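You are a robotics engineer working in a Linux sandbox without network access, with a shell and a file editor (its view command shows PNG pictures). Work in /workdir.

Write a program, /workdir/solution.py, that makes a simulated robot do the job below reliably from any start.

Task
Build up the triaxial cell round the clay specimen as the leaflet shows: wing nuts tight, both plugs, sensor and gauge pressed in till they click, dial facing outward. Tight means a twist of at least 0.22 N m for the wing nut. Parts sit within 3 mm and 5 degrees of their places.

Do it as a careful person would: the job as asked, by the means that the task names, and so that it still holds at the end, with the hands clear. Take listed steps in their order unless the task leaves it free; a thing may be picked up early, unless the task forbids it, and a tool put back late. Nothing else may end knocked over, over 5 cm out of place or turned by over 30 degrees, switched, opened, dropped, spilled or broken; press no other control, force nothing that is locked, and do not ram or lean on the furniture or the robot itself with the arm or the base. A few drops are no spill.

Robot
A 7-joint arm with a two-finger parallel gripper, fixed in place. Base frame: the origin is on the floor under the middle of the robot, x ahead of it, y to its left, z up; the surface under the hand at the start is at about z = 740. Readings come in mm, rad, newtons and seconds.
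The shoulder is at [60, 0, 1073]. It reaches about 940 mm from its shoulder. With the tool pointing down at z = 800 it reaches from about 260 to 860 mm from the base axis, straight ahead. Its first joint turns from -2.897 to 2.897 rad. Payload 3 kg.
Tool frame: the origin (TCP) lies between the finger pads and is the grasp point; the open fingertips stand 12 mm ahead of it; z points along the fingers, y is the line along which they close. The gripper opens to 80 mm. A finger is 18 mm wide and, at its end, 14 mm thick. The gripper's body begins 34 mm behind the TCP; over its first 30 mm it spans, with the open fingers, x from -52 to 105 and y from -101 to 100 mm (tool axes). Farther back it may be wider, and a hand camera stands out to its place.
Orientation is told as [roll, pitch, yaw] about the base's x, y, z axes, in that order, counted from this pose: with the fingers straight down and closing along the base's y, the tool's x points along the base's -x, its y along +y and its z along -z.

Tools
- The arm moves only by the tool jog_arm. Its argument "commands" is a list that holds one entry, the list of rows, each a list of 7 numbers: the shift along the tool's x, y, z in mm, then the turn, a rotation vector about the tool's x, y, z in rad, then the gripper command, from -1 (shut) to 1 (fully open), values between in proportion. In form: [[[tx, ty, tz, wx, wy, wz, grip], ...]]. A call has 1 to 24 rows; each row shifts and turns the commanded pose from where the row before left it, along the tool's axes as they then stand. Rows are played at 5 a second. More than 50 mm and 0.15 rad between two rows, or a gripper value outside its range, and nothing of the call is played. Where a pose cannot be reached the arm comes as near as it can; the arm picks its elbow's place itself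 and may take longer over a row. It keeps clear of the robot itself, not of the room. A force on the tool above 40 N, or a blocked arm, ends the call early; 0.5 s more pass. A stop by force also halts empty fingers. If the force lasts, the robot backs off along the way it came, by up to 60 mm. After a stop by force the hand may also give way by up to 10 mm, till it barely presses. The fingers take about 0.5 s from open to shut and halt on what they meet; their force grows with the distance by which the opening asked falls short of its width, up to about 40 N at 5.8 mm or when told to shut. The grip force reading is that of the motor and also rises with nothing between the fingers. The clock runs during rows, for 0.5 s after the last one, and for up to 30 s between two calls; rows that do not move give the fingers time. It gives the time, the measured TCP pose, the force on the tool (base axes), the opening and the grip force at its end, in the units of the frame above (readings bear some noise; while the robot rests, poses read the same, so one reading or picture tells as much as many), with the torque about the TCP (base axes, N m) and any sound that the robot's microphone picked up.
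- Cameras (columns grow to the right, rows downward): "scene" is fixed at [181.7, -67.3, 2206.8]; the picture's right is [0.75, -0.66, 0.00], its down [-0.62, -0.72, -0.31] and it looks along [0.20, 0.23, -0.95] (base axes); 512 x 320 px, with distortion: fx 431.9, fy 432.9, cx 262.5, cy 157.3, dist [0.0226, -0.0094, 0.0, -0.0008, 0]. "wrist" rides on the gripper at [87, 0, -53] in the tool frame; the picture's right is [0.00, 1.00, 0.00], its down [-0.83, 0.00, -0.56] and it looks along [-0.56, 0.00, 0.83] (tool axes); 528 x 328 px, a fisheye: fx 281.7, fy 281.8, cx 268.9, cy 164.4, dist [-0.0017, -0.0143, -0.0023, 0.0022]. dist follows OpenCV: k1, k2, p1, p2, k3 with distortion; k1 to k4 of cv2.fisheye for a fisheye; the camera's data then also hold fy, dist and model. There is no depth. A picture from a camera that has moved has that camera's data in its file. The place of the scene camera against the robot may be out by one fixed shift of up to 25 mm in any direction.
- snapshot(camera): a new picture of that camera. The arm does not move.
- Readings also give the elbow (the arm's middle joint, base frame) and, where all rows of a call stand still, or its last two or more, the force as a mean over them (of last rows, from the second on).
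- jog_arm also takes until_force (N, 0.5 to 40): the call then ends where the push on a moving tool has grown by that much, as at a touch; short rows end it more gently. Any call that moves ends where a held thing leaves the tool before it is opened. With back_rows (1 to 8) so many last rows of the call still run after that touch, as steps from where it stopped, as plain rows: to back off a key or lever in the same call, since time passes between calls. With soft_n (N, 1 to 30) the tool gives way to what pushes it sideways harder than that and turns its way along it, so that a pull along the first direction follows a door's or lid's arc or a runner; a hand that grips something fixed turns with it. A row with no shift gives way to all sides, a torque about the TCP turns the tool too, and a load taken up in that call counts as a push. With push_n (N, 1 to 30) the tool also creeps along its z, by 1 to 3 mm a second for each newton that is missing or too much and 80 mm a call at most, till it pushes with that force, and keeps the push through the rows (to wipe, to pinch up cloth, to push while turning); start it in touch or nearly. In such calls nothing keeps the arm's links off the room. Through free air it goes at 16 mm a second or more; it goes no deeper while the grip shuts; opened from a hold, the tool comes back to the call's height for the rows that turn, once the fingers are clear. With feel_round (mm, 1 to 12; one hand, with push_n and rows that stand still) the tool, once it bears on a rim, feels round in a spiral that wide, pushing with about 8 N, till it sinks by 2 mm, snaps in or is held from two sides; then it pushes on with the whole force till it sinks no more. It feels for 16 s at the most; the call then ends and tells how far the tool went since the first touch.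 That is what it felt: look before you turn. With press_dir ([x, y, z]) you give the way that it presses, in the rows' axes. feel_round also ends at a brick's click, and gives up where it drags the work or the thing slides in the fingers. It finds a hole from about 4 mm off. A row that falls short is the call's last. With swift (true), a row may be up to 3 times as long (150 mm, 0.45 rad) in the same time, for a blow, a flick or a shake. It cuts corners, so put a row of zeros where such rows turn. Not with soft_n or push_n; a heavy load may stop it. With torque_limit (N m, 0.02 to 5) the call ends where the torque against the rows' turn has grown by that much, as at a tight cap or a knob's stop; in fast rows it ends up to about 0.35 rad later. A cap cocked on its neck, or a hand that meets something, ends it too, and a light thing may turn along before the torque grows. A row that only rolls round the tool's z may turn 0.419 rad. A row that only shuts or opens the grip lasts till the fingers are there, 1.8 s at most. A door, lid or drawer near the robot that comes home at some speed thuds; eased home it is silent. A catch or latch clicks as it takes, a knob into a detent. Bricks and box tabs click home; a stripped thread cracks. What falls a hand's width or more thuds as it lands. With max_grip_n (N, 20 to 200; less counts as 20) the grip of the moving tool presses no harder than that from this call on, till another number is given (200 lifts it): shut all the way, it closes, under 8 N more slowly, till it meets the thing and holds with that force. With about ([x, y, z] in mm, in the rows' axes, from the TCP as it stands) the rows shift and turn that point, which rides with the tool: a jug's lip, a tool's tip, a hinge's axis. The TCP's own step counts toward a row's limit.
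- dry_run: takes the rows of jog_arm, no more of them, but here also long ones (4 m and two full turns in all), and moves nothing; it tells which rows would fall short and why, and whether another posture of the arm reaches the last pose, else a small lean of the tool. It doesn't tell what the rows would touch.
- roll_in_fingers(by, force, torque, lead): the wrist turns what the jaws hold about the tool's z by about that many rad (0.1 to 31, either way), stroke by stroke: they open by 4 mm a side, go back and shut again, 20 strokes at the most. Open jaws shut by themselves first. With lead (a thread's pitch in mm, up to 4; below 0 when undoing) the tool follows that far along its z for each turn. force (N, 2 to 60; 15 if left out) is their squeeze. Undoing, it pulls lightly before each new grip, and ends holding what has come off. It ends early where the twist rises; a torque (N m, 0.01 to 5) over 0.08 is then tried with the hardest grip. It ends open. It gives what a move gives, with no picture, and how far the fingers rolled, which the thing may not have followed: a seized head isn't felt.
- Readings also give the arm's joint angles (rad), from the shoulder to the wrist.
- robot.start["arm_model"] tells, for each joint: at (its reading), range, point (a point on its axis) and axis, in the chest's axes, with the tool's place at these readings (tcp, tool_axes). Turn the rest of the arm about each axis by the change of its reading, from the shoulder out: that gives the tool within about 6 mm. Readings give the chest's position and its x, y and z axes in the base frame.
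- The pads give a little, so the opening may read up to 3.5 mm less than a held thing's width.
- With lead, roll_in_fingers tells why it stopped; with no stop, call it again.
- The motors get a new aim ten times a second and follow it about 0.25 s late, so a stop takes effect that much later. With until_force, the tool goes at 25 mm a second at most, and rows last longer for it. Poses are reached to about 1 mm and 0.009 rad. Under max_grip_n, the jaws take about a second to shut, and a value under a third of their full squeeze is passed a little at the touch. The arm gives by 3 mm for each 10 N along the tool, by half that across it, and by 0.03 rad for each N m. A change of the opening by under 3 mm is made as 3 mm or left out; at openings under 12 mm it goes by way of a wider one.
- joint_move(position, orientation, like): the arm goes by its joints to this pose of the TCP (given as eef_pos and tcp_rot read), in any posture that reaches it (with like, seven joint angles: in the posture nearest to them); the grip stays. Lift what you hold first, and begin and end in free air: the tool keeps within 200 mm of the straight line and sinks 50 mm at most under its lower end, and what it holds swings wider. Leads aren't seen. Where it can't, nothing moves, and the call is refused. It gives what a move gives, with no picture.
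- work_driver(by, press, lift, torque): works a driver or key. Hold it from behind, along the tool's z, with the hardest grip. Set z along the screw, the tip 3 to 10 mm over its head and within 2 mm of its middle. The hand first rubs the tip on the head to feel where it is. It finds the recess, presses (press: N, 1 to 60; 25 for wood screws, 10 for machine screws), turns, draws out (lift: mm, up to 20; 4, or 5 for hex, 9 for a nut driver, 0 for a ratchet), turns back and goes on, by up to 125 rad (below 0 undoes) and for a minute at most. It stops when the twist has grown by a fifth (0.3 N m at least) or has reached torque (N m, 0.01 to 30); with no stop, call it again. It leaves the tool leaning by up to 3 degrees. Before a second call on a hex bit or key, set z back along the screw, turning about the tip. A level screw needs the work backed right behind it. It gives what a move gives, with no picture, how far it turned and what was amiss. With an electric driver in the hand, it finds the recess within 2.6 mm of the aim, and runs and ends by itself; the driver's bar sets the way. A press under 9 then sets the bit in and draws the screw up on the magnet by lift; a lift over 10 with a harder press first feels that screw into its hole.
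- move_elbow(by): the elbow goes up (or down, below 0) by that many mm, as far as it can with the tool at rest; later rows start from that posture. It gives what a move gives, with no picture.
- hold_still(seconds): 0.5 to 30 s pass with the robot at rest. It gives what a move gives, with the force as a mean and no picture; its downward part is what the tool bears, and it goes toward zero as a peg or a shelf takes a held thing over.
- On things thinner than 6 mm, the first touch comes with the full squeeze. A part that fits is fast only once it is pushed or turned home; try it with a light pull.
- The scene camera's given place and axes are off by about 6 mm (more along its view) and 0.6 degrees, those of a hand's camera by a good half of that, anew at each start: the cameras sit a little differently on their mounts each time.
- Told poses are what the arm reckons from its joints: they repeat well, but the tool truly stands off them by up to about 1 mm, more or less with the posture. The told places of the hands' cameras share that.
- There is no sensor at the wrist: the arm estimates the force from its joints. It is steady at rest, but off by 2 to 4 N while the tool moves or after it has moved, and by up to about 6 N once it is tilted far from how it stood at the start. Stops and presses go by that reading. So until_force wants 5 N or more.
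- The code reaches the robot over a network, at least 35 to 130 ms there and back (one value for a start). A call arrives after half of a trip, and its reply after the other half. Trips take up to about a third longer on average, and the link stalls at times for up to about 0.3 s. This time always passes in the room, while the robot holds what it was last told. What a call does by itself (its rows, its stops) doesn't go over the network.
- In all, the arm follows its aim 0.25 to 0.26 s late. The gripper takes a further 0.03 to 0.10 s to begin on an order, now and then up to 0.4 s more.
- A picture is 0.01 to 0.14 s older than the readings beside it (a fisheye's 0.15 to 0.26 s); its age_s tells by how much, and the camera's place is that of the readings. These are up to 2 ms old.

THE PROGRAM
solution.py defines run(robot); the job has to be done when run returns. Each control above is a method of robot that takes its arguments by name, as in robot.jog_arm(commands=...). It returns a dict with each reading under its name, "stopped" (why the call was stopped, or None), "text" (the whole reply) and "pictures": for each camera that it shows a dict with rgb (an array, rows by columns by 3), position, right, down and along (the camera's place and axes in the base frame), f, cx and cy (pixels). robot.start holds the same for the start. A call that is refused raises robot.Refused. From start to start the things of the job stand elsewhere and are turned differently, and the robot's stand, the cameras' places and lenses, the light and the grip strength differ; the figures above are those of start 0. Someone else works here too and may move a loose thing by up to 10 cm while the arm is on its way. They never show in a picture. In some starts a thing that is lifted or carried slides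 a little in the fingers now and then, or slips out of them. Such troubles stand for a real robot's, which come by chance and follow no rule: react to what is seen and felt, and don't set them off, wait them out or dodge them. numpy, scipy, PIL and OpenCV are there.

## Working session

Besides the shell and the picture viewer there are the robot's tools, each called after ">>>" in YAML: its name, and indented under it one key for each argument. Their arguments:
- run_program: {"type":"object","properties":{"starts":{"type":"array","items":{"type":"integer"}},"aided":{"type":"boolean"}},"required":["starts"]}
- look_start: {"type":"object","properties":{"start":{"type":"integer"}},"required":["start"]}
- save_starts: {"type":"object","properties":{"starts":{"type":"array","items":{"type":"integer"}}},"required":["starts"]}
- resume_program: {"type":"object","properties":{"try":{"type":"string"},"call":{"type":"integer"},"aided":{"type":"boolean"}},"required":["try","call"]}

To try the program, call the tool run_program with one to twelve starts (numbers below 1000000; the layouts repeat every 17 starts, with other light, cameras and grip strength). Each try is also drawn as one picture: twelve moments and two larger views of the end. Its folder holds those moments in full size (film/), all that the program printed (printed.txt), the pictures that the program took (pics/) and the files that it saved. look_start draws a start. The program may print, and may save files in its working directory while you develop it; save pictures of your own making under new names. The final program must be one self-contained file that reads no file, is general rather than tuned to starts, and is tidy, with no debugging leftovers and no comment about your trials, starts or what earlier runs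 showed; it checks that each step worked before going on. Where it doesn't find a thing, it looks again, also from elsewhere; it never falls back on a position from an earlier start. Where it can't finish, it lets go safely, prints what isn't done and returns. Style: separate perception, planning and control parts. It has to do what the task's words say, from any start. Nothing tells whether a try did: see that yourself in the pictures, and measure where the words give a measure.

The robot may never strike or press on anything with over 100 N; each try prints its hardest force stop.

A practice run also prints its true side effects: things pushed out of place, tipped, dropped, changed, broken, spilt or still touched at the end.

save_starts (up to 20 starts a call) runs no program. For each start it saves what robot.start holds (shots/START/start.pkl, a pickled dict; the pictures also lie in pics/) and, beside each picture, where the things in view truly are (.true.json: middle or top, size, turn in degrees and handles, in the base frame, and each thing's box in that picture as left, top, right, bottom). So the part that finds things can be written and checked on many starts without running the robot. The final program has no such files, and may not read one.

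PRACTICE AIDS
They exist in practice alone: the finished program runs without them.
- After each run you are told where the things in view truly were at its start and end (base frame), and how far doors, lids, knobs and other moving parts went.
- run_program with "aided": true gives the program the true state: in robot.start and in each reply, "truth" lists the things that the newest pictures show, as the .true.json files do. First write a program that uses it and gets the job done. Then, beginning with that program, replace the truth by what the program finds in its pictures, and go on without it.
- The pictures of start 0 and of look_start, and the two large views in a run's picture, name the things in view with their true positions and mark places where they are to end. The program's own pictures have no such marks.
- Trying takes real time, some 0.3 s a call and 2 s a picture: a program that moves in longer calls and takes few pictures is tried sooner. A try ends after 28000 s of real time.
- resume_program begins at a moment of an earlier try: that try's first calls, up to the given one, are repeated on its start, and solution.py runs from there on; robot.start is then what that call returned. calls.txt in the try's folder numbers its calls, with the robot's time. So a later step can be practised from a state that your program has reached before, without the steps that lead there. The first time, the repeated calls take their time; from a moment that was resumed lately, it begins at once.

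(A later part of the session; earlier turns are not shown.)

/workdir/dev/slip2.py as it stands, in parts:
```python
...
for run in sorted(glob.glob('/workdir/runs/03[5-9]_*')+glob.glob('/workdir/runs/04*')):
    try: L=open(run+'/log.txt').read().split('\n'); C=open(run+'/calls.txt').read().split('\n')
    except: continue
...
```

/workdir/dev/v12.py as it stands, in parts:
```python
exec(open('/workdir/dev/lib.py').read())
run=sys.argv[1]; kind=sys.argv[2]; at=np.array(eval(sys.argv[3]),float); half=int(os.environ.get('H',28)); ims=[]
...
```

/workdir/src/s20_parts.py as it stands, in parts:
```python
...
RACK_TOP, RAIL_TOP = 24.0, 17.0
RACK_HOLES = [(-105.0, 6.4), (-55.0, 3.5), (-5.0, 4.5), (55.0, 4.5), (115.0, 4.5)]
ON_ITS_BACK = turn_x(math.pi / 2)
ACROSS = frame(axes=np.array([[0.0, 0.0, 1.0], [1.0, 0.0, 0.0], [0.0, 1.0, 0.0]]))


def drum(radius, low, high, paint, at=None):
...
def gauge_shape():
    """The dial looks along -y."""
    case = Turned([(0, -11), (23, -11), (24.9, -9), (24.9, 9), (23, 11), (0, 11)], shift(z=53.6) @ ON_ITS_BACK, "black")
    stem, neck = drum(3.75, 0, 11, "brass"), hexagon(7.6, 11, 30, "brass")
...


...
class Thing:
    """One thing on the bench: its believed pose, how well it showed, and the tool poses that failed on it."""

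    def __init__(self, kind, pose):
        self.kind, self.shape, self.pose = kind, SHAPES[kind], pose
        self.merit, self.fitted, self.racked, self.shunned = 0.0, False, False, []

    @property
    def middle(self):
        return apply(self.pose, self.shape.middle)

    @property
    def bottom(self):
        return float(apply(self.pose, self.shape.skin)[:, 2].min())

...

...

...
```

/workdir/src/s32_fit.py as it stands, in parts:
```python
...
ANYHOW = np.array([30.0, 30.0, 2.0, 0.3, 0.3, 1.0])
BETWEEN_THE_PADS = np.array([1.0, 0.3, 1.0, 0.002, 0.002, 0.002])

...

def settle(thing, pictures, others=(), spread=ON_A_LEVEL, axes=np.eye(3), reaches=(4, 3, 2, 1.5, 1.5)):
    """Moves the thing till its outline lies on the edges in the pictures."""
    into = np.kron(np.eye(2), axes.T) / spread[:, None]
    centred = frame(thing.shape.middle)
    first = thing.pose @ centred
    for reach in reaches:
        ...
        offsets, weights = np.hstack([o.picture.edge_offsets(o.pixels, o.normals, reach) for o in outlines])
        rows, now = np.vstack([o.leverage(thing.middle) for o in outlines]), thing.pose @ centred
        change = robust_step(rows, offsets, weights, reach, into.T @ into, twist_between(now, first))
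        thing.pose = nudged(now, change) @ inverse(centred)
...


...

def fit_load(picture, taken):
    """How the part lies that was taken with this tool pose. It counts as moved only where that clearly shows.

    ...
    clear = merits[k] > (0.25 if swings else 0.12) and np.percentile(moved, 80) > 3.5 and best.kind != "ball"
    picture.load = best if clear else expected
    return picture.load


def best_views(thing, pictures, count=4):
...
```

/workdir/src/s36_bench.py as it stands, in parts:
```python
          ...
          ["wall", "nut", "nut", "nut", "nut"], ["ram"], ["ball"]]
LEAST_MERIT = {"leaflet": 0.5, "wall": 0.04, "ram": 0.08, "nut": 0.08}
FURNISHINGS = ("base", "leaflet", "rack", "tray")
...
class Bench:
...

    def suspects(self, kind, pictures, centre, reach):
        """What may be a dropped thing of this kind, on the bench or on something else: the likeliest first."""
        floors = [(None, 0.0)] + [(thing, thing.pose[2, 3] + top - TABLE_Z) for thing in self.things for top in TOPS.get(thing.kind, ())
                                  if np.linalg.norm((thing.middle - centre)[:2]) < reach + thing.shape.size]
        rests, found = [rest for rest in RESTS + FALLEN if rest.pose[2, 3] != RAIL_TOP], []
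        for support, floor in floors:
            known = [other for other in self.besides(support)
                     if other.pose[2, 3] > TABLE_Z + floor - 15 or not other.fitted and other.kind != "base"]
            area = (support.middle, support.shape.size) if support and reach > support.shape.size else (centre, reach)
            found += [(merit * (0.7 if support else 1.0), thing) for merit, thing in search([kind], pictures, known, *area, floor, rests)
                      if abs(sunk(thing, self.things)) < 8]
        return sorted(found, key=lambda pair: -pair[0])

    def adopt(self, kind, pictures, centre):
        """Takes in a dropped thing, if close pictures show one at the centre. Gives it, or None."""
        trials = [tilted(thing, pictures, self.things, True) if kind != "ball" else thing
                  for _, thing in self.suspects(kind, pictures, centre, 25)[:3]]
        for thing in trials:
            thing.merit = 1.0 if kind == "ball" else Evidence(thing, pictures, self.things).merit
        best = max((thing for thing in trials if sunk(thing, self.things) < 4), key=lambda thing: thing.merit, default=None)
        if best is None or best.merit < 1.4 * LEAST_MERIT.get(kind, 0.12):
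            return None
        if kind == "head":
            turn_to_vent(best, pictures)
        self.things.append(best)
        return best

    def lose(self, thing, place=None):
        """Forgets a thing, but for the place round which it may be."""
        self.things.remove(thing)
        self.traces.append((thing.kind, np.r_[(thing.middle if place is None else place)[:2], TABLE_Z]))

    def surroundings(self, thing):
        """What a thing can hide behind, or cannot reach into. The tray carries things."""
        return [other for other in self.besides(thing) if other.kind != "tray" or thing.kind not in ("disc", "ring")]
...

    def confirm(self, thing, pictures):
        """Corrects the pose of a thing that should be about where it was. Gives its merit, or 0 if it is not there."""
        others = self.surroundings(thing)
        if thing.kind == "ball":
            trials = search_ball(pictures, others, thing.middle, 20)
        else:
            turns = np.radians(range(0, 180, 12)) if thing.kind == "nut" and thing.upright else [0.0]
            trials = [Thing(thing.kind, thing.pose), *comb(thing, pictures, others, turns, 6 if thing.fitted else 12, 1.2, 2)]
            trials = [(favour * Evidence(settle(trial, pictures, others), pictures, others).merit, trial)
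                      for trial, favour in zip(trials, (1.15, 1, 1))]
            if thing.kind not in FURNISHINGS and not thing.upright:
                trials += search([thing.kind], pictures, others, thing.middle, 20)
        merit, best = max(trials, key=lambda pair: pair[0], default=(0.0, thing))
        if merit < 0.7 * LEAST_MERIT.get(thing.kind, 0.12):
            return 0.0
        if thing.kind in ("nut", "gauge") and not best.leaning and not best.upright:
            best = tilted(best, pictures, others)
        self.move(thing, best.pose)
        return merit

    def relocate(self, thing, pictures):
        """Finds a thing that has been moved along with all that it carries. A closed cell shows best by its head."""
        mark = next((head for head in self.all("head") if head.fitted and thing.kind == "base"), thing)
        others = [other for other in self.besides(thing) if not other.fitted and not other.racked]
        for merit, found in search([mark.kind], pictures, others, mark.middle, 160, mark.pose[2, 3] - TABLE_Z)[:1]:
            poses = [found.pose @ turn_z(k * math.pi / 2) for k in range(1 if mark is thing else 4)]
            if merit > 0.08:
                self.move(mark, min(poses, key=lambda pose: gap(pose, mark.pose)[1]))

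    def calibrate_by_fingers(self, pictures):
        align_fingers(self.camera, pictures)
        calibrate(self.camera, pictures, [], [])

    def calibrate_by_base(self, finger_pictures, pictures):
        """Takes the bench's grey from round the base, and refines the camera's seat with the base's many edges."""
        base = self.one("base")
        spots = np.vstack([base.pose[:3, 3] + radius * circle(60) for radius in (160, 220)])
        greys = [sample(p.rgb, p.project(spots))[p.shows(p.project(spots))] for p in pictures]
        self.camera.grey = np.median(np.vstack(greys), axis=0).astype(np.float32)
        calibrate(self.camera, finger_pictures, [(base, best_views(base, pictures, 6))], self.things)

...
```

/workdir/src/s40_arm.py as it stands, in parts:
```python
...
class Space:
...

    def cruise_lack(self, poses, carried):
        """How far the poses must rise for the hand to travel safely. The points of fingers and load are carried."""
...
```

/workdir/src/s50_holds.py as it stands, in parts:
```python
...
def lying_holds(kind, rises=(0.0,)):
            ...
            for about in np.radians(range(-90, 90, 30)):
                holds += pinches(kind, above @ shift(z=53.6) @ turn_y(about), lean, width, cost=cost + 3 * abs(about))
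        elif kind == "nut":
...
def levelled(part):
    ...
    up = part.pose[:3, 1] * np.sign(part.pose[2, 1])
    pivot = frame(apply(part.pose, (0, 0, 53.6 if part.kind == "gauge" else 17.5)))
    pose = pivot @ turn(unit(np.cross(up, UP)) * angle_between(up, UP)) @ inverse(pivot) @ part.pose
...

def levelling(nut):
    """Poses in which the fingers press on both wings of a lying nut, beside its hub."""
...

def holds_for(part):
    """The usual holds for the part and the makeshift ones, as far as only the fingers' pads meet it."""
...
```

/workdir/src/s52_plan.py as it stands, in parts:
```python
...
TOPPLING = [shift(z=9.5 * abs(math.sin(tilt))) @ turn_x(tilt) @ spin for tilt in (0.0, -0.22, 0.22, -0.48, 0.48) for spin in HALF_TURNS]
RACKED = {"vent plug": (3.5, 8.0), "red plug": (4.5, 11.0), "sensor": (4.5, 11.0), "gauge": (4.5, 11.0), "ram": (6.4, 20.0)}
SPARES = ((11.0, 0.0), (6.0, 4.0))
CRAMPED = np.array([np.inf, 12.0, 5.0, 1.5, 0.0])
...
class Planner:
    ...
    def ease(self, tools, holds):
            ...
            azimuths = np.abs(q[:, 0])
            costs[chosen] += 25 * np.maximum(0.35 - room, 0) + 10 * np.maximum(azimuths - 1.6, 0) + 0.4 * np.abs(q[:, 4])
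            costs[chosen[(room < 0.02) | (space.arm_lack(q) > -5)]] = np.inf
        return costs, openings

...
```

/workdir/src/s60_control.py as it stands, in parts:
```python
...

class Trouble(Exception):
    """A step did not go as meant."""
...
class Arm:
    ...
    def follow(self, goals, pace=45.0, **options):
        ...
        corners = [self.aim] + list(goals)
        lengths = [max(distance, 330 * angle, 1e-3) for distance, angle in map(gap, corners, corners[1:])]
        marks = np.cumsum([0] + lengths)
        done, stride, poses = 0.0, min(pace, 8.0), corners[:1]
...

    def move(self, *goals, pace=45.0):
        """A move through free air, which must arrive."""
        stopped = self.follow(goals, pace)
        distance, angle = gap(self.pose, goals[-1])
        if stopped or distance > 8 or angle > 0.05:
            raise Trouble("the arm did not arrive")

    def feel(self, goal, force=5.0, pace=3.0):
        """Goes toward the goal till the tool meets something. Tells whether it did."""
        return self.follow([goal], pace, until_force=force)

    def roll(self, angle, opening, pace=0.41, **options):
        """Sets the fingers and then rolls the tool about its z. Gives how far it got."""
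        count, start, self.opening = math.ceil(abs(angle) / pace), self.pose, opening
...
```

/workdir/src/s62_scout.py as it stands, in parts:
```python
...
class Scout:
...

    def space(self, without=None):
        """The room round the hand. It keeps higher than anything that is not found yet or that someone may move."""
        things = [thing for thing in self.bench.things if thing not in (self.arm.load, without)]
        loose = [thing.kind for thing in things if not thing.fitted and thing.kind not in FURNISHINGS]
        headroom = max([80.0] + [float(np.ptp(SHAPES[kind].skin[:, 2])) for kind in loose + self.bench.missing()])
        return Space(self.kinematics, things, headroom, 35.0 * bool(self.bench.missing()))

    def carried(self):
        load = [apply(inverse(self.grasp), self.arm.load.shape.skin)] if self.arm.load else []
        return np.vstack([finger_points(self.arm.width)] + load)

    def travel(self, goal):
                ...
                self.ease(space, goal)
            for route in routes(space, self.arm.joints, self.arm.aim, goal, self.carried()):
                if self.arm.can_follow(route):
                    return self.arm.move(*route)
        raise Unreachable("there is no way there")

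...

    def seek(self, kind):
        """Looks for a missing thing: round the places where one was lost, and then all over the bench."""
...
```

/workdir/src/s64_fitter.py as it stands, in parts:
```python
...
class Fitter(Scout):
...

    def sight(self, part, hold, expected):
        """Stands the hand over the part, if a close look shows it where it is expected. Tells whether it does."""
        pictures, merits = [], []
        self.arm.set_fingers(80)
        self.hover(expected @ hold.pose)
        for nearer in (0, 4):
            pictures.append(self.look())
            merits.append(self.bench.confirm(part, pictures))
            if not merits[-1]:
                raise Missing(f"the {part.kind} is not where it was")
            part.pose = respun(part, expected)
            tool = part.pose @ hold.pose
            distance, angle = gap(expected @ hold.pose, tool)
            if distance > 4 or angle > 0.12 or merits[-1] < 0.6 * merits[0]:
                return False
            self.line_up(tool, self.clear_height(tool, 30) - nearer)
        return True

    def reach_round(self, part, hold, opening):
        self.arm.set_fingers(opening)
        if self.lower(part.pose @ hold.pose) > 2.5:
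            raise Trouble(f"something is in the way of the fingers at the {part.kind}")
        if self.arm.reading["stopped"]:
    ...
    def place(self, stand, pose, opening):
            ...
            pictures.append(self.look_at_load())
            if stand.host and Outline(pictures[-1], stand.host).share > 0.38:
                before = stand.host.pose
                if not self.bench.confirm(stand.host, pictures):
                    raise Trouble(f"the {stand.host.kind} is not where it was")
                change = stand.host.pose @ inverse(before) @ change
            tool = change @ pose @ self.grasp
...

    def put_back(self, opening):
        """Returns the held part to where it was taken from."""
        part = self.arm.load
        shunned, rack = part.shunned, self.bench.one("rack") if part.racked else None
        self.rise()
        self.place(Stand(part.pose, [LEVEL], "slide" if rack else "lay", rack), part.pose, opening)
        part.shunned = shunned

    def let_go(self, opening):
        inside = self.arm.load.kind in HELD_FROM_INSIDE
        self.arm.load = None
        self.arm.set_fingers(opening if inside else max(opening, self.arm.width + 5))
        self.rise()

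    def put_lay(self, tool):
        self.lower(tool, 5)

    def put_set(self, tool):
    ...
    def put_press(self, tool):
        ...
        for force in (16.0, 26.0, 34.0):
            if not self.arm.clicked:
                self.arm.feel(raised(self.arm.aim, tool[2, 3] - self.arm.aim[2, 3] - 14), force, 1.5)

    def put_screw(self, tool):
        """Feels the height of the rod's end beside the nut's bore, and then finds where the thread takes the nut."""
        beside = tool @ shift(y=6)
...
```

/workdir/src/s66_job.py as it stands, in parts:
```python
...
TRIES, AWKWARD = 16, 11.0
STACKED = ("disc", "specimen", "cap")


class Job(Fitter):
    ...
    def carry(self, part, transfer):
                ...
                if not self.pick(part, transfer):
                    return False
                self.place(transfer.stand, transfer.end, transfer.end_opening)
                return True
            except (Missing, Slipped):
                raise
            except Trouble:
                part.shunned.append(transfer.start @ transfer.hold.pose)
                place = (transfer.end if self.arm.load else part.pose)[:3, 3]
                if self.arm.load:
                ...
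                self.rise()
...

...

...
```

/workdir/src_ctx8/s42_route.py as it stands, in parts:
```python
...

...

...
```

View /workdir/dev/out.png

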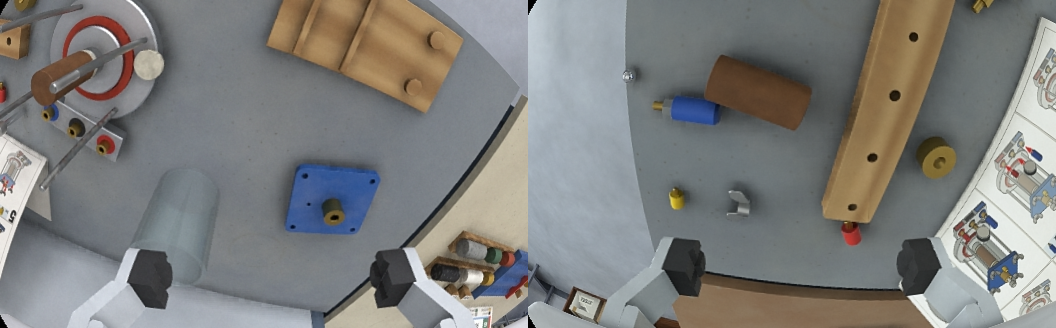

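```bash
cd /workdir; cp -r src src_ctx9; cat dev/ed.py
cat > dev/x1.py <<'E'
exec(open('/workdir/dev/ed.py').read())
sub('s20','''RACK_HOLES = [(-105.0, 6.4), (-55.0, 3.5), (-5.0, 4.5), (55.0, 4.5), (115.0, 4.5)]
''','''RACK_HOLES = [(-105.0, 6.4), (-55.0, 3.5), (-5.0, 4.5), (55.0, 4.5), (115.0, 4.5)]
# For each part with a stem: the radius of its hole in the rack, and how deep it goes into it.
RACKED = {"vent plug": (3.5, 8.0), "red plug": (4.5, 11.0), "sensor": (4.5, 11.0), "gauge": (4.5, 11.0), "ram": (6.4, 20.0)}
DIAL = shift(z=53.6)
''')
sub('s52','''RACKED = {"vent plug": (3.5, 8.0), "red plug": (4.5, 11.0), "sensor": (4.5, 11.0), "gauge": (4.5, 11.0), "ram": (6.4, 20.0)}
''','')
sub('s20','shift(z=53.6) @ ON_ITS_BACK, "black")','DIAL @ ON_ITS_BACK, "black")')
sub('s50','above @ shift(z=53.6) @ turn_y(about)','above @ DIAL @ turn_y(about)')
sub('s50','pivot = frame(apply(part.pose, (0, 0, 53.6 if part.kind == "gauge" else 17.5)))','pivot = frame((part.pose @ (DIAL if part.kind == "gauge" else shift(z=17.5)))[:3, 3])')
cut('s50','def levelling(nut):','def holds_for(part):','')
sub('s20','''    """One thing on the bench: its believed pose, how well it showed, and the tool poses that failed on it."""''','''    """One thing on the bench: its believed pose, the last pictures of it, and the tool poses that failed on it."""''')
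sub('s20','''        self.merit, self.fitted, self.racked, self.shunned = 0.0, False, False, []
''','''        self.merit, self.fitted, self.racked, self.views, self.shunned = 0.0, False, False, [], []
''')
sub('s20','''
    @property
    def rolled(self):
        """Whether it is a nut that has rolled onto one wing."""
        return self.kind == "nut" and abs(self.pose[2, 0]) > 0.18
''','')
sub('s32','''BETWEEN_THE_PADS =''','''IN_A_HOLE = np.array([0.3, 0.3, 0.3, 0.3, 0.3, 0.3])
BETWEEN_THE_PADS =''')
sub('s32','''def settle(thing, pictures, others=(), spread=ON_A_LEVEL, axes=np.eye(3), reaches=(4, 3, 2, 1.5, 1.5)):
    """Moves the thing till its outline lies on the edges in the pictures."""
    into = np.kron(np.eye(2), axes.T) / spread[:, None]
    centred = frame(thing.shape.middle)
''','''def settle(thing, pictures, others=(), spread=ON_A_LEVEL, axes=np.eye(3), reaches=(4, 3, 2, 1.5, 1.5), pivot=None):
    """Moves the thing till its outline lies on the edges in the pictures. It turns about its middle, or the pivot."""
    into = np.kron(np.eye(2), axes.T) / spread[:, None]
    centred = frame(pivot or thing.shape.middle)
''')
sub('s32','''        rows, now = np.vstack([o.leverage(thing.middle) for o in outlines]), thing.pose @ centred
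''','''        now = thing.pose @ centred
        rows = np.vstack([o.leverage(now[:3, 3]) for o in outlines])
''')
sub('s32','''def fit_load(picture, taken):''','''def rough_merit(thing, pictures, others, blur):
    outlines = [Outline(picture, thing, others) for picture in pictures]
    return sum(o.comb(np.zeros((1, 3)), blur)[0] / (20 + len(o.points)) for o in outlines)


def cocked(thing, pictures, others):
    """A thing that stands in the rack, as it would be if it leaned in its hole."""
    mouth = (0, 0, RACKED[thing.kind][1])
    leans = np.vstack([0.06 * k * circle(6 * k) for k in range(1, 6)])
    trials = [Thing(thing.kind, thing.pose @ frame(mouth) @ turn(lean) @ inverse(frame(mouth))) for lean in leans]
    best = max(trials, key=lambda trial: rough_merit(trial, pictures[-2:], others, 1.5))
    return settle(best, pictures, others, IN_A_HOLE, pivot=mouth)


def swivelled(gauge, picture):
    """The pads do not fix how a gauge is turned about the middle of its round case, but its stem shows that."""
    angles = np.linspace(-0.4, 0.4, 81)
    trials = [Thing(gauge.kind, gauge.pose @ DIAL @ turn_y(angle) @ inverse(DIAL)) for angle in angles]
    merits = []
    for trial in trials:
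        outline = Outline(picture, trial)
        merits.append(outline.agreement()[apply(inverse(trial.pose), outline.points)[:, 2] < 26].sum() if len(outline.points) else 0)
    global CURVE; CURVE = merits
    merits = np.convolve(merits, (0.25, 0.5, 0.25), "same") / (1 + (angles / 0.5) ** 2)
    return trials[merits.argmax()] if merits.max() > 1.1 * merits[40] + 3 else gauge


def fit_load(picture, taken):''')
sub('s32','''    picture.load = best if clear else expected
    return picture.load
''','''    load = best if clear else expected
    picture.load = swivelled(load, picture) if load.kind == "gauge" else load
    return picture.load
''')
E
python3 dev/x1.py; cat > dev/p13.py <<'E'
exec(open('/workdir/dev/lib.py').read())
import re
ims=[]
for run in sorted(glob.glob('/workdir/runs/03[678]_*')):
    for l in open(run+'/log.txt') if os.path.exists(run+'/log.txt') else []:
        if 'in hand gauge' in l:
            c=int(l[1:l.index(']')])
            try: b,p=look_of(os.path.basename(run),c)
            except Exception: continue
            g=p.load; p.load=None; t0=time.time(); n=swivelled(g,p); C=np.array(CURVE); d=inverse(g.pose)@n.pose
            print(run[-9:],c,'ang %.2f'%turn_vector(d)[1],'peak %.2f'%((C.argmax()-40)/100),'max %.0f nom %.0f'%(C.max(),C[40]),'side',np.maximum(C[:max(1,C.argmax()-8)].max(),C[min(80,C.argmax()+8):].max()).round(0),'t%.1f'%(time.time()-t0))
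            if len(ims)<30 and (not ims or c-last>4 or c<last): ims.append(label(crop(p,[n],apply(n.pose,(0,0,14)),42,2.4),f'{run[-4:]} {c}'))
            last=c
grid(ims,5)
E
python3 dev/p13.py | awk '{printf "%s | ", $0} NR%2==0{print ""}'
```

```text
def sub(path,old,new):
    path=__import__('glob').glob('/workdir/src/'+path+'*')[0] if '/' not in path else path
    s=open(path).read(); assert s.count(old)==1,(path,s.count(old),old); open(path,'w').write(s.replace(old,new))
def cut(path,a,b,new=''):
    path=__import__('glob').glob('/workdir/src/'+path+'*')[0] if '/' not in path else path
    s=open(path).read(); i=s.index(a); j=s.index(b,i) if b else len(s); open(path,'w').write(s[:i]+new+s[j:])
6_start63 2569 ang 0.00 peak -0.01 max 20 nom 19 side 7.0 t0.1 | 6_start63 2572 ang 0.00 peak -0.01 max 28 nom 28 side 8.0 t0.1 | 
6_start63 2596 ang 0.00 peak 0.01 max 26 nom 25 side 10.0 t0.1 | 6_start63 2599 ang 0.00 peak 0.01 max 16 nom 13 side 0.0 t0.1 | 
7_start56 1726 ang 0.00 peak -0.40 max 0 nom 0 side 0.0 t0.1 | 7_start56 1729 ang 0.00 peak -0.40 max 0 nom 0 side 0.0 t0.1 | 
7_start56 1751 ang 0.00 peak 0.00 max 32 nom 32 side 11.0 t0.1 | 7_start56 1754 ang 0.00 peak 0.00 max 17 nom 17 side -1.0 t0.1 | 
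start1006 1144 ang 0.00 peak 0.32 max 3 nom 1 side 1.0 t0.1 | start1006 1147 ang 0.00 peak -0.01 max 2 nom 2 side 1.0 t0.1 | 
start1006 1214 ang 0.00 peak -0.28 max -4 nom -5 side -4.0 t0.1 | start1006 1217 ang 0.40 peak 0.38 max -4 nom -5 side -4.0 t0.1 | 
start1009 868 ang -0.36 peak -0.39 max 7 nom -0 side 6.0 t0.1 | start1009 871 ang -0.39 peak 0.40 max 8 nom 1 side 8.0 t0.1 | 
start1009 895 ang 0.00 peak 0.00 max 24 nom 24 side 5.0 t0.1 | start1009 898 ang 0.00 peak 0.01 max 21 nom 20 side 3.0 t0.1 | 
start1012 1867 ang 0.00 peak -0.40 max 0 nom 0 side 0.0 t0.1 | start1012 1870 ang 0.00 peak -0.40 max 0 nom 0 side 0.0 t0.1 | 
start1012 1907 ang 0.00 peak 0.01 max 31 nom 30 side 10.0 t0.1 | start1012 1910 ang 0.00 peak 0.01 max 21 nom 20 side -1.0 t0.1 | 
8_start52 1140 ang 0.03 peak -0.01 max 22 nom 6 side 8.0 t0.1 | 8_start52 1143 ang -0.01 peak -0.01 max 24 nom 6 side 9.0 t0.1 | 
8_start52 1165 ang 0.00 peak 0.00 max 32 nom 32 side 15.0 t0.1 | 8_start52 1168 ang 0.00 peak 0.00 max 30 nom 30 side 13.0 t0.1 | 
8_start52 1193 ang 0.00 peak 0.00 max 32 nom 32 side 11.0 t0.1 | 8_start52 1196 ang 0.00 peak 0.00 max 24 nom 24 side 3.0 t0.1 | 
8_start59 1220 ang -0.07 peak -0.07 max 21 nom 2 side 12.0 t0.1 | 8_start59 1223 ang -0.07 peak -0.07 max 21 nom -5 side 5.0 t0.1 | 
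8_start59 1274 ang -0.27 peak -0.27 max 27 nom 0 side 11.0 t0.1 | 8_start59 1277 ang -0.27 peak -0.27 max 20 nom -11 side 1.0 t0.1 | 
8_start65 1286 ang -0.02 peak -0.02 max 42 nom 32 side 27.0 t0.1 | 8_start65 1289 ang -0.02 peak -0.02 max 39 nom 30 side 25.0 t0.1 | 
8_start65 1312 ang 0.00 peak -0.01 max 35 nom 30 side 24.0 t0.1 | 8_start65 1315 ang 0.00 peak -0.01 max 31 nom 26 side 20.0 t0.1 | 
8_start65 1339 ang 0.00 peak 0.00 max 31 nom 31 side 11.0 t0.1 | 8_start65 1342 ang 0.00 peak 0.00 max 18 nom 18 side 4.0 t0.1 | 
```

View /workdir/dev/out.png

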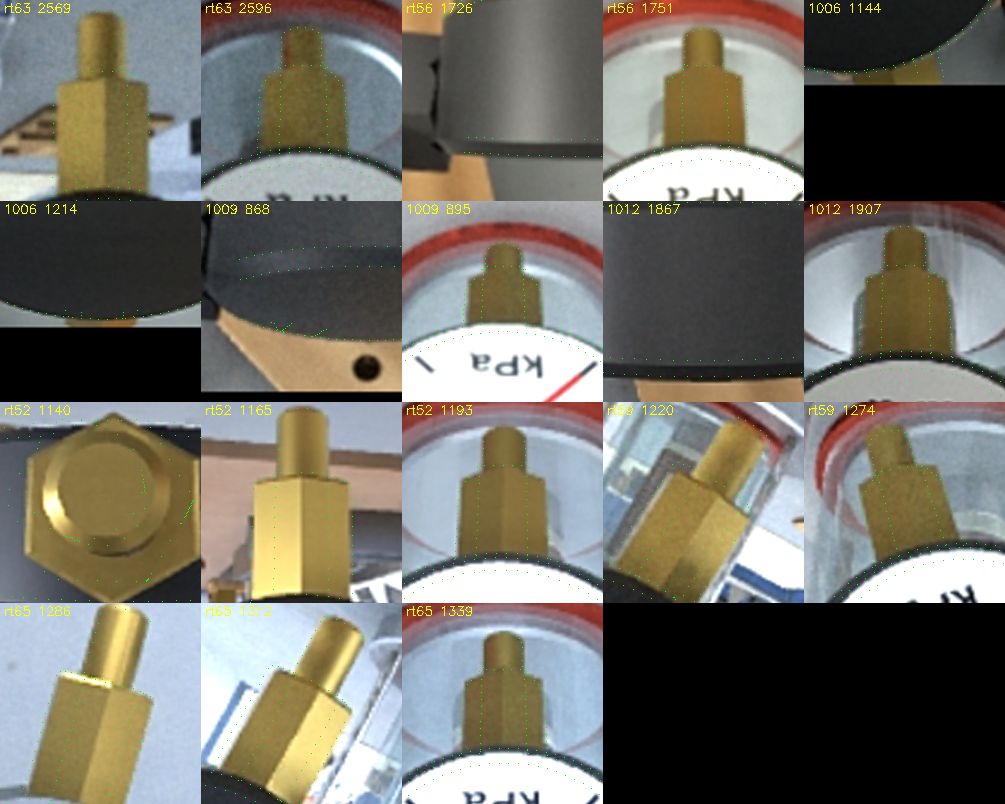

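```bash
cd /workdir; cat > dev/x2.py <<'E'
exec(open('/workdir/dev/ed.py').read())
cut('s32','def swivelled(gauge, picture):','def fit_load(picture, taken):','''def swivelled(gauge, picture):
    """The pads do not fix how a gauge is turned about the middle of its round case, but its stem shows that."""
    def stem_merit(trial):
        outline = Outline(picture, trial)
        return outline.agreement()[apply(inverse(trial.pose), outline.points)[:, 2] < 26].sum() if len(outline.points) else 0
    trials = [Thing(gauge.kind, gauge.pose @ DIAL @ turn_y(angle) @ inverse(DIAL)) for angle in np.linspace(-0.4, 0.4, 81)]
    merits = np.convolve(list(map(stem_merit, trials)), (0.25, 0.5, 0.25), "same")
    return trials[merits.argmax()] if merits.max() > max(13, 1.1 * merits[40] + 3) else gauge


''')
cut('s32','def rough_merit(thing','def cocked(','')
sub('s32','''    mouth = (0, 0, RACKED[thing.kind][1])
''','''    def rough_merit(trial):
        outlines = [Outline(picture, trial, others) for picture in pictures[-2:]]
        return sum(outline.comb(np.zeros((1, 3)), 1.5)[0] / (20 + len(outline.points)) for outline in outlines)
    mouth = (0, 0, RACKED[thing.kind][1])
''')
sub('s32','''    best = max(trials, key=lambda trial: rough_merit(trial, pictures[-2:], others, 1.5))
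    return settle(best, pictures, others, IN_A_HOLE, pivot=mouth)''','''    return settle(max(trials, key=rough_merit), pictures, others, IN_A_HOLE, pivot=mouth)''')

# bench
cut('s36','    def suspects(self','    def lose(self','''    def suspects(self, kind, pictures, centre, reach):
        """What may be a dropped thing of this kind, on the bench or on something else: the likeliest first."""
        floors = [(None, 0.0)] + [(thing, thing.pose[2, 3] + top - TABLE_Z) for thing in self.things for top in TOPS.get(thing.kind, ())
                                  if np.linalg.norm((thing.middle - centre)[:2]) < reach + thing.shape.size]
        rests, found = [rest for rest in RESTS + FALLEN if rest.pose[2, 3] != RAIL_TOP], []
        for support, floor in floors:
            known = [other for other in self.besides(support)
                     if other.pose[2, 3] > TABLE_Z + floor - 15 or not other.fitted and other.kind != "base"]
            area = (support.middle, support.shape.size) if support and reach > support.shape.size else (centre, reach)
            found += [(merit * self.trust(thing), thing) for merit, thing in search([kind], pictures, known, *area, floor, rests)
                      if abs(sunk(thing, self.things)) < 8]
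        return sorted(found, key=lambda pair: -pair[0])

    def trust(self, thing):
        """The cell has many edges and glints of its own, so a small thing that seems to lie on it has to show well."""
        on_the_cell = np.linalg.norm((thing.middle - self.one("base").middle)[:2]) < 125 and thing.bottom > TABLE_Z + 5
        return 0.42 if on_the_cell else 1.0

    def adopt(self, kind, pictures, centre):
        """Takes in a dropped thing, if close pictures show one at the centre. Gives it, or None."""
        trials = self.suspects(kind, pictures, centre, 30)[:3]
        if kind != "ball":
            trials = [tilted(thing, pictures, self.things, True) for _, thing in trials]
            trials = [(Evidence(thing, pictures, self.things).merit * self.trust(thing), thing) for thing in trials]
        merit, best = max((pair for pair in trials if sunk(pair[1], self.things) < 4), key=lambda pair: pair[0], default=(0, None))
        if merit < 1.4 * LEAST_MERIT.get(kind, 0.12):
            return None
        if kind == "head":
            turn_to_vent(best, pictures)
        best.merit, best.views = 1 + merit, pictures
        self.things.append(best)
        return best

''')
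sub('s36','LEAST_MERIT = {"leaflet": 0.5, "wall": 0.04, "ram": 0.08, "nut": 0.08}','LEAST_MERIT = {"leaflet": 0.5, "wall": 0.04, "ram": 0.08, "nut": 0.08, "ball": 0.1}')
cut('s36','    def confirm(self, thing, pictures):','    def relocate(self','''    def confirm(self, thing, pictures):
        """Corrects the pose of a thing that should be about where it was. Gives its merit, or 0 if it is not there."""
        def rated(trial, favour=1.0):
            return favour * Evidence(trial, pictures, others).merit, trial
        others, floor = self.surroundings(thing), (thing.bottom - TABLE_Z) * (thing.bottom > TABLE_Z + 5)
        if thing.kind == "ball":
            trials = search_ball(pictures, others, thing.middle, 20, floor)
        else:
            turns = np.radians(range(0, 180, 12)) if thing.kind == "nut" and thing.upright else [0.0]
            trials = [Thing(thing.kind, thing.pose), *comb(thing, pictures, others, turns, 6 if thing.fitted else 12, 1.2, 2)]
            trials = [rated(settle(trial, pictures, others), favour) for trial, favour in zip(trials, (1.15, 1, 1))]
            if thing.racked:
                trials.append(rated(cocked(thing, pictures, others)))
            if thing.kind not in FURNISHINGS and not thing.upright:
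                trials += search([thing.kind], pictures, others, thing.middle, 20, floor, RESTS + FALLEN)
            level = [pair for pair in trials if thing.kind in ("nut", "gauge") and not pair[1].upright and not pair[1].leaning]
            if level:
                trials.append(rated(tilted(max(level, key=lambda pair: pair[0])[1], pictures, others)))
        merit, best = max(trials, key=lambda pair: pair[0], default=(0.0, thing))
        if merit < 0.7 * LEAST_MERIT.get(thing.kind, 0.12):
            return 0.0
        self.move(thing, best.pose)
        return merit

    def watch(self, thing, picture):
        """Confirms a thing by a new picture and the last few of it, or by the new one alone if they disagree."""
        earlier, others = thing.views[-3:], self.surroundings(thing)
        thing.views = earlier + [picture]
        merit = self.confirm(thing, thing.views)
        if earlier and Evidence(thing, [picture], others).edges < 0.4 * Evidence(thing, earlier, others).edges:
            thing.views = [picture]
            return self.confirm(thing, thing.views)
        return merit

    def review(self, pictures, place, reach):
        """Checks the things within reach of a place, which may have been pushed."""
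        for thing in [thing for thing in self.things if np.linalg.norm((thing.middle - place)[:2]) < reach + thing.shape.size]:
            views = best_views(thing, pictures)
            if thing.fitted or thing.kind == "ball" or Evidence(thing, views, self.surroundings(thing)).seen < 1.2:
                continue
            thing.views = []
            if not self.confirm(thing, views):
                if thing.kind in FURNISHINGS:
                    self.relocate(thing, pictures)
                else:
                    self.lose(thing)

    def mark(self, thing):
        """What shows best where a thing stands: for the closed cell that is its head."""
        return next((head for head in self.all("head") if head.fitted and thing.kind == "base"), thing)

''')
sub('s36','''        """Finds a thing that has been moved along with all that it carries. A closed cell shows best by its head."""
        mark = next((head for head in self.all("head") if head.fitted and thing.kind == "base"), thing)
''','''        """Finds a thing that has been moved along with all that it carries."""
        mark = self.mark(thing)
''')

# scout
cut('s62','    def seek(self, kind):','','''    def seek_round(self, kind, spots, centre, reach):
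        """Looks down on the spots, and then closely at whatever may be a thing of this kind. Gives the thing, or None."""
        bench = self.bench
        self.arm.set_fingers(80)
        pictures = self.look_at([spot for spot in spots if 240 < self.kinematics.radius(spot) < 950])
        bench.review(pictures, centre, 0.6 * reach)
        suspects = [thing.middle for merit, thing in bench.suspects(kind, pictures, centre, reach) if merit > 0.03]
        for spot in [spot for k, spot in enumerate(suspects) if all(math.dist(spot, other) > 25 for other in suspects[:k])][:3]:
            close = [picture for side in (-0.9, 0.0, 0.9) for picture in self.look_at([spot], side)]
            if thing := bench.adopt(kind, close, spot):
                return thing
        return None

    def seek_lost(self, trace):
        kind, place = trace
        thing = self.seek_round(kind, place + 75 * circle(4), place, 190)
        if thing:
            self.bench.traces = [other for other in self.bench.traces if other is not trace]
        return thing

    def seek(self, kind):
        """Looks for a missing thing: round the places where one was lost, and then all over the bench."""
        for trace in [trace for trace in self.bench.traces[::-1] if trace[0] == kind]:
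            if thing := self.seek_lost(trace):
                return thing
        grid = np.mgrid[-60:1000:130, -1000:1000:130, TABLE_Z:TABLE_Z + 1].reshape(3, -1).T
        if thing := self.seek_round(kind, grid[outside(self.bench.footprint, grid) < 130], self.kinematics.shoulder, 950):
            return thing
        raise Trouble(f"the {kind} is nowhere to be seen")

    def look_round(self, place):
        """Finds out anew what stands round a place, from high enough to be clear of a cell that has been moved."""
        self.arm.set_fingers(80)
        azimuths = self.kinematics.azimuth(place) + np.array([-0.25, 0.0, 0.25])
        pictures = self.look_from(ring_of_views(self.kinematics, azimuths, np.clip(self.kinematics.radius(place), 400, 620), 0.0))
        self.bench.review(pictures, place, 100)
        self.bench.find(self.bench.missing(), pictures, place, 220)
''')
cut('s62','    def space(self, without=None):','    def carried(self):','''    def space(self, without=None):
        """The room round the hand. It keeps higher than anything that is not found yet.

        The empty hand also keeps over whatever someone may move meanwhile. A load is carried low, lest it fall far.
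        """
        things = [thing for thing in self.bench.things if thing not in (self.arm.load, without)]
        loose = [thing.kind for thing in things if not thing.fitted and thing.kind not in FURNISHINGS and not self.arm.load]
        heights = [float(np.ptp(SHAPES[kind].skin[:, 2])) for kind in loose + self.bench.missing()]
        return Space(self.kinematics, things, max([28.0 if self.arm.load else 80.0] + heights), 35.0 * bool(self.bench.missing()))

''')
sub('s62','''            for route in routes(space, self.arm.joints, self.arm.aim, goal, self.carried()):
                if self.arm.can_follow(route):
                    return self.arm.move(*route)
''','''            for route in routes(space, self.arm.joints, self.arm.aim, goal, self.carried(), bool(self.arm.load)):
                if self.arm.can_follow(route):
                    with contextlib.suppress(Unreachable):
                        return self.arm.move(*route)
''')

# routes
cut('s42','def routes(space','def ring_of_views','''def low_way(space, poses, q, carried):
    """The poses at the least heights that clear the bench, with no steeper ramps than two in one, and joints for them."""
    marks = np.r_[0, np.cumsum(np.linalg.norm(np.diff(poses[:, :2, 3], axis=0), axis=1))]
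    floors = poses[:, 2, 3] + space.travel_lack(poses, carried)
    floors[[0, -1]] = np.maximum(floors, poses[:, 2, 3])[[0, -1]]
    for _ in range(3):
        poses = lifted(poses, (floors - 2 * np.abs(marks - marks[:, None])).max(1) - poses[:, 2, 3])
        q = space.kinematics.solve(poses, q)[0]
        floors = np.maximum(floors, poses[:, 2, 3] + space.arm_lack(q) + 20)
    return poses, q


def routes(space, joints, start, goal, carried, low=False):
    """Ways from the start over everything on the bench to the goal: the most direct one first, low ones if asked for."""
    kinematics = space.kinematics
    ends = [q[0] for q, room in (kinematics.reach([goal]), kinematics.solve([goal], joints, 40)) if room[0] > -0.5]
    for hugging, end, pull in itertools.product((True, False)[not low:], ends, (0.0, 0.4, 0.8)):
        count = 3 + int(max(np.abs(end - joints).max() / 0.07, gap(start, goal)[0] / 15) + 20 * pull)
        shares = np.linspace(0, 1, count)[:, None]
        q = joints + shares * (end - joints)
        q[:, 1:6] += pull * np.sin(math.pi * shares) * (EASY_POSTURE[1:6] - q[:, 1:6])
        poses = kinematics.forward(q)
        poses[0], poses[-1] = start, goal
        if hugging:
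            poses, q = low_way(space, poses, q, carried)
        else:
            heights = upper_hull(poses[:, 2, 3] + np.maximum(space.cruise_lack(poses, carried), space.arm_lack(q) + 20))
            poses = lifted(poses, heights - poses[:, 2, 3])
        if kinematics.solve(poses, q)[1].min() > -0.2 and not space.crowds_robot(poses[2:-2]).any():
            yield [*poses, goal]


''')
cut('s40','    def cruise_lack(self, poses, carried):','','''    def travel_lack(self, poses, carried):
        """How far the poses lie under the height at which the hand travels safely, with the points that it carries."""
        return self.lack(poses, np.vstack([HAND_POINTS, carried]), 20, self.headroom) + 15

    def cruise_lack(self, poses, carried):
        return np.maximum(0, self.travel_lack(poses, carried))
''')

# arm
sub('s60','''        lengths = [max(distance, 330 * angle, 1e-3) for distance, angle in map(gap, corners, corners[1:])]
''','''        care = max(1.0, pace / CARRYING_PACE) if self.load else 1.0
        lengths = [max(care * distance, 330 * angle, 1e-3) for distance, angle in map(gap, corners, corners[1:])]
''')
sub('s60','''class Trouble(Exception):''','''CARRYING_PACE = 15.0


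class Trouble(Exception):''')
cut('s60','    def move(self, *goals, pace=45.0):','    def feel(self','''    def move(self, *goals, pace=45.0):
        """A move through free air, which must arrive. From a place where the joints give out, it goes back."""
        way = [self.aim, *goals]
        stopped = self.follow(goals, pace)
        if "out of reach" in self.reading["text"]:
            passed = np.argmin([distance + 330 * angle for distance, angle in (gap(pose, self.pose) for pose in way)])
            self.follow(way[max(passed - 1, 0)::-1], pace)
            raise Unreachable("the arm cannot go that way")
        distance, angle = gap(self.pose, goals[-1])
        if stopped or distance > 8 or angle > 0.05:
            raise Trouble("the arm did not arrive")

''')

# fitter
cut('s64','    def sight(self, part, hold, expected):','    def reach_round','''    def sight(self, part, hold, expected):
        """Stands the hand over the part, if close looks show it where it is expected. Tells whether they do."""
        planned = expected @ hold.pose
        self.arm.set_fingers(80)
        self.hover(planned)
        for nearer in (0, 4):
            picture = self.look()
            if not nearer and Outline(picture, part).share < 0.3:
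                picture = [picture, *self.look_at([part.middle])][-1]
                self.hover(planned)
            if not self.bench.watch(part, picture):
                raise Missing(f"the {part.kind} is not where it was")
            part.pose = respun(part, expected)
            tool = part.pose @ hold.pose
            distance, angle = gap(planned, tool)
            if distance > 4 or angle > 0.12:
                return False
            self.line_up(tool, self.clear_height(tool, 30) - nearer)
        part.views = []
        return True

''')
sub('s64','''            if stand.host and Outline(pictures[-1], stand.host).share > 0.38:
                before = stand.host.pose
                if not self.bench.confirm(stand.host, pictures):
                    raise Trouble(f"the {stand.host.kind} is not where it was")
''','''            mark = stand.host if nearer or not stand.host else self.bench.mark(stand.host)
            if mark and Outline(pictures[-1], mark).share > 0.38:
                before = stand.host.pose
                if not self.bench.confirm(mark, pictures):
                    raise Trouble(f"the {mark.kind} is not where it was")
''')
cut('s64','    def put_back(self, opening):','    def let_go','''    def put_back(self, opening):
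        """Returns the held part to where it was taken from, or else lays it on a free place, where it may topple."""
        part = self.arm.load
        shunned, rack = part.shunned, self.bench.one("rack") if part.racked else None
        try:
            self.rise()
            self.place(Stand(part.pose, [LEVEL], "slide" if rack else "lay", rack), part.pose, opening)
        except Slipped:
            raise
        except Trouble:
            for spot, _ in Planner(self.space(), self.bench, part).free_spots(1):
                pose = frame(spot - np.r_[part.middle[:2], part.bottom]) @ part.pose
                self.rise()
                self.place(Stand(pose, [LEVEL], "lay"), pose, opening)
        part.shunned = shunned

''')
sub('s64','''            if not self.arm.clicked:
                self.arm.feel(raised(self.arm.aim, tool[2, 3] - self.arm.aim[2, 3] - 14), force, 1.5)
''','''            if not self.arm.clicked:
                met = self.arm.feel(raised(self.arm.aim, tool[2, 3] - self.arm.aim[2, 3] - 14), force, 1.5)
                if not (met or self.arm.clicked or self.arm.reading["force"][2] > 10):
                    raise Trouble(f"the {self.arm.load.kind} is not in its socket")
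''')

# job
cut('s66','        except Missing:\n            self.rise()','    def set_aside','''            return False
        except Missing:
            self.bench.lose(part)
        except Slipped:
            self.arm.load = None
            self.bench.lose(part, self.arm.pose[:3, 3])
        self.rise()
        self.seek_lost(self.bench.traces[-1])
        return False

    def plan(self, part, goal=None):
        return Planner(self.space(part), self.bench, part).first_transfer(goal)

''')
sub('s66','''        if part.kind in ("ring", "ball"):
            part.pose = seat.pose(bench)
        if part.kind == "ring":
            return self.press_ring_down()
''','''        if part.kind in ("ring", "ball"):
            part.pose = seat.pose(bench)
        if part.kind == "ring":
            self.press_ring_down()
''')
sub('s66','''            part.pose = seat.pose(bench)
        if part.kind in STACKED:
            pictures = [self.look()]
            if not bench.confirm(bench.one("base"), pictures) or not bench.confirm(part, pictures):
                return bench.lose(part)
            return gap(part.pose, seat.pose(bench))[0] < slack
        return True
''','''            part.pose = seat.pose(bench)
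            rim = apply(part.pose, 49.5 * circle(4) + WALL_HEIGHT * UP)
            return abs(self.feel_height(min(rim, key=self.kinematics.radius))) < 3 or bench.lose(part)
        pictures = [self.look()]
        if not bench.confirm(bench.one("base"), pictures) or not bench.confirm(part, pictures):
            return bench.lose(part)
        return gap(part.pose, seat.pose(bench))[0] < slack + 1.5 * (part.kind == "ring")
''')
sub('s66','''            raise Trouble("the ring does not go down round the boss")
        return True
''','''            raise Trouble("the ring does not go down round the boss")
''')
sub('s66','''STACKED = ("disc", "specimen", "cap")
''','')
sub('s52','''            costs[chosen] += 25 * np.maximum(0.35 - room, 0) + 10 * np.maximum(azimuths - 1.6, 0) + 0.4 * np.abs(q[:, 4])
''','''            costs[chosen] += 25 * np.maximum(0.35 - room, 0) + 10 * np.maximum(azimuths - 1.6, 0) + 0.4 * np.abs(q[:, 4])
            costs[chosen] += 5 * np.maximum(tools[chosen, 2, 2] + 0.55, 0)
''')
E
python3 dev/x2.py; sed -n 8,42p src/s66_job.py; cat dev/build.py
```

```text
class Job(Fitter):
    """Works through the leaflet's steps, checks each of them, and sets right what went amiss."""

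    def __init__(self, robot):
        super().__init__(robot)
        self.seats, self.tight = leaflet_seats(), False

    def carry(self, part, transfer):
        """Tries one transfer. Tells whether it was made; if not, the hand is empty and clear again."""
        try:
            try:
                if not self.pick(part, transfer):
                    return False
                self.place(transfer.stand, transfer.end, transfer.end_opening)
                return True
            except (Missing, Slipped):
                raise
            except Trouble:
                part.shunned.append(transfer.start @ transfer.hold.pose)
                place = (transfer.end if self.arm.load else part.pose)[:3, 3]
                if self.arm.load:
                    self.put_back(transfer.start_opening)
                    self.bench.traces += [(None, place)] * (transfer.stand.host is None)
                self.rise()
                self.look_round(place)
            return False
        except Missing:
            self.bench.lose(part)
        except Slipped:
            self.arm.load = None
            self.bench.lose(part, self.arm.pose[:3, 3])
        self.rise()
        self.seek_lost(self.bench.traces[-1])
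        return False

import glob,sys
parts=[open(f).read().strip('\n') for f in sorted(glob.glob('/workdir/src/s*.py'))]
parts+=[open(f).read().strip('\n') for f in sys.argv[1:]]
src='\n\n\n'.join(parts)+'\n'
compile(src,'solution.py','exec')
open('/workdir/solution.py','w').write(src)
```

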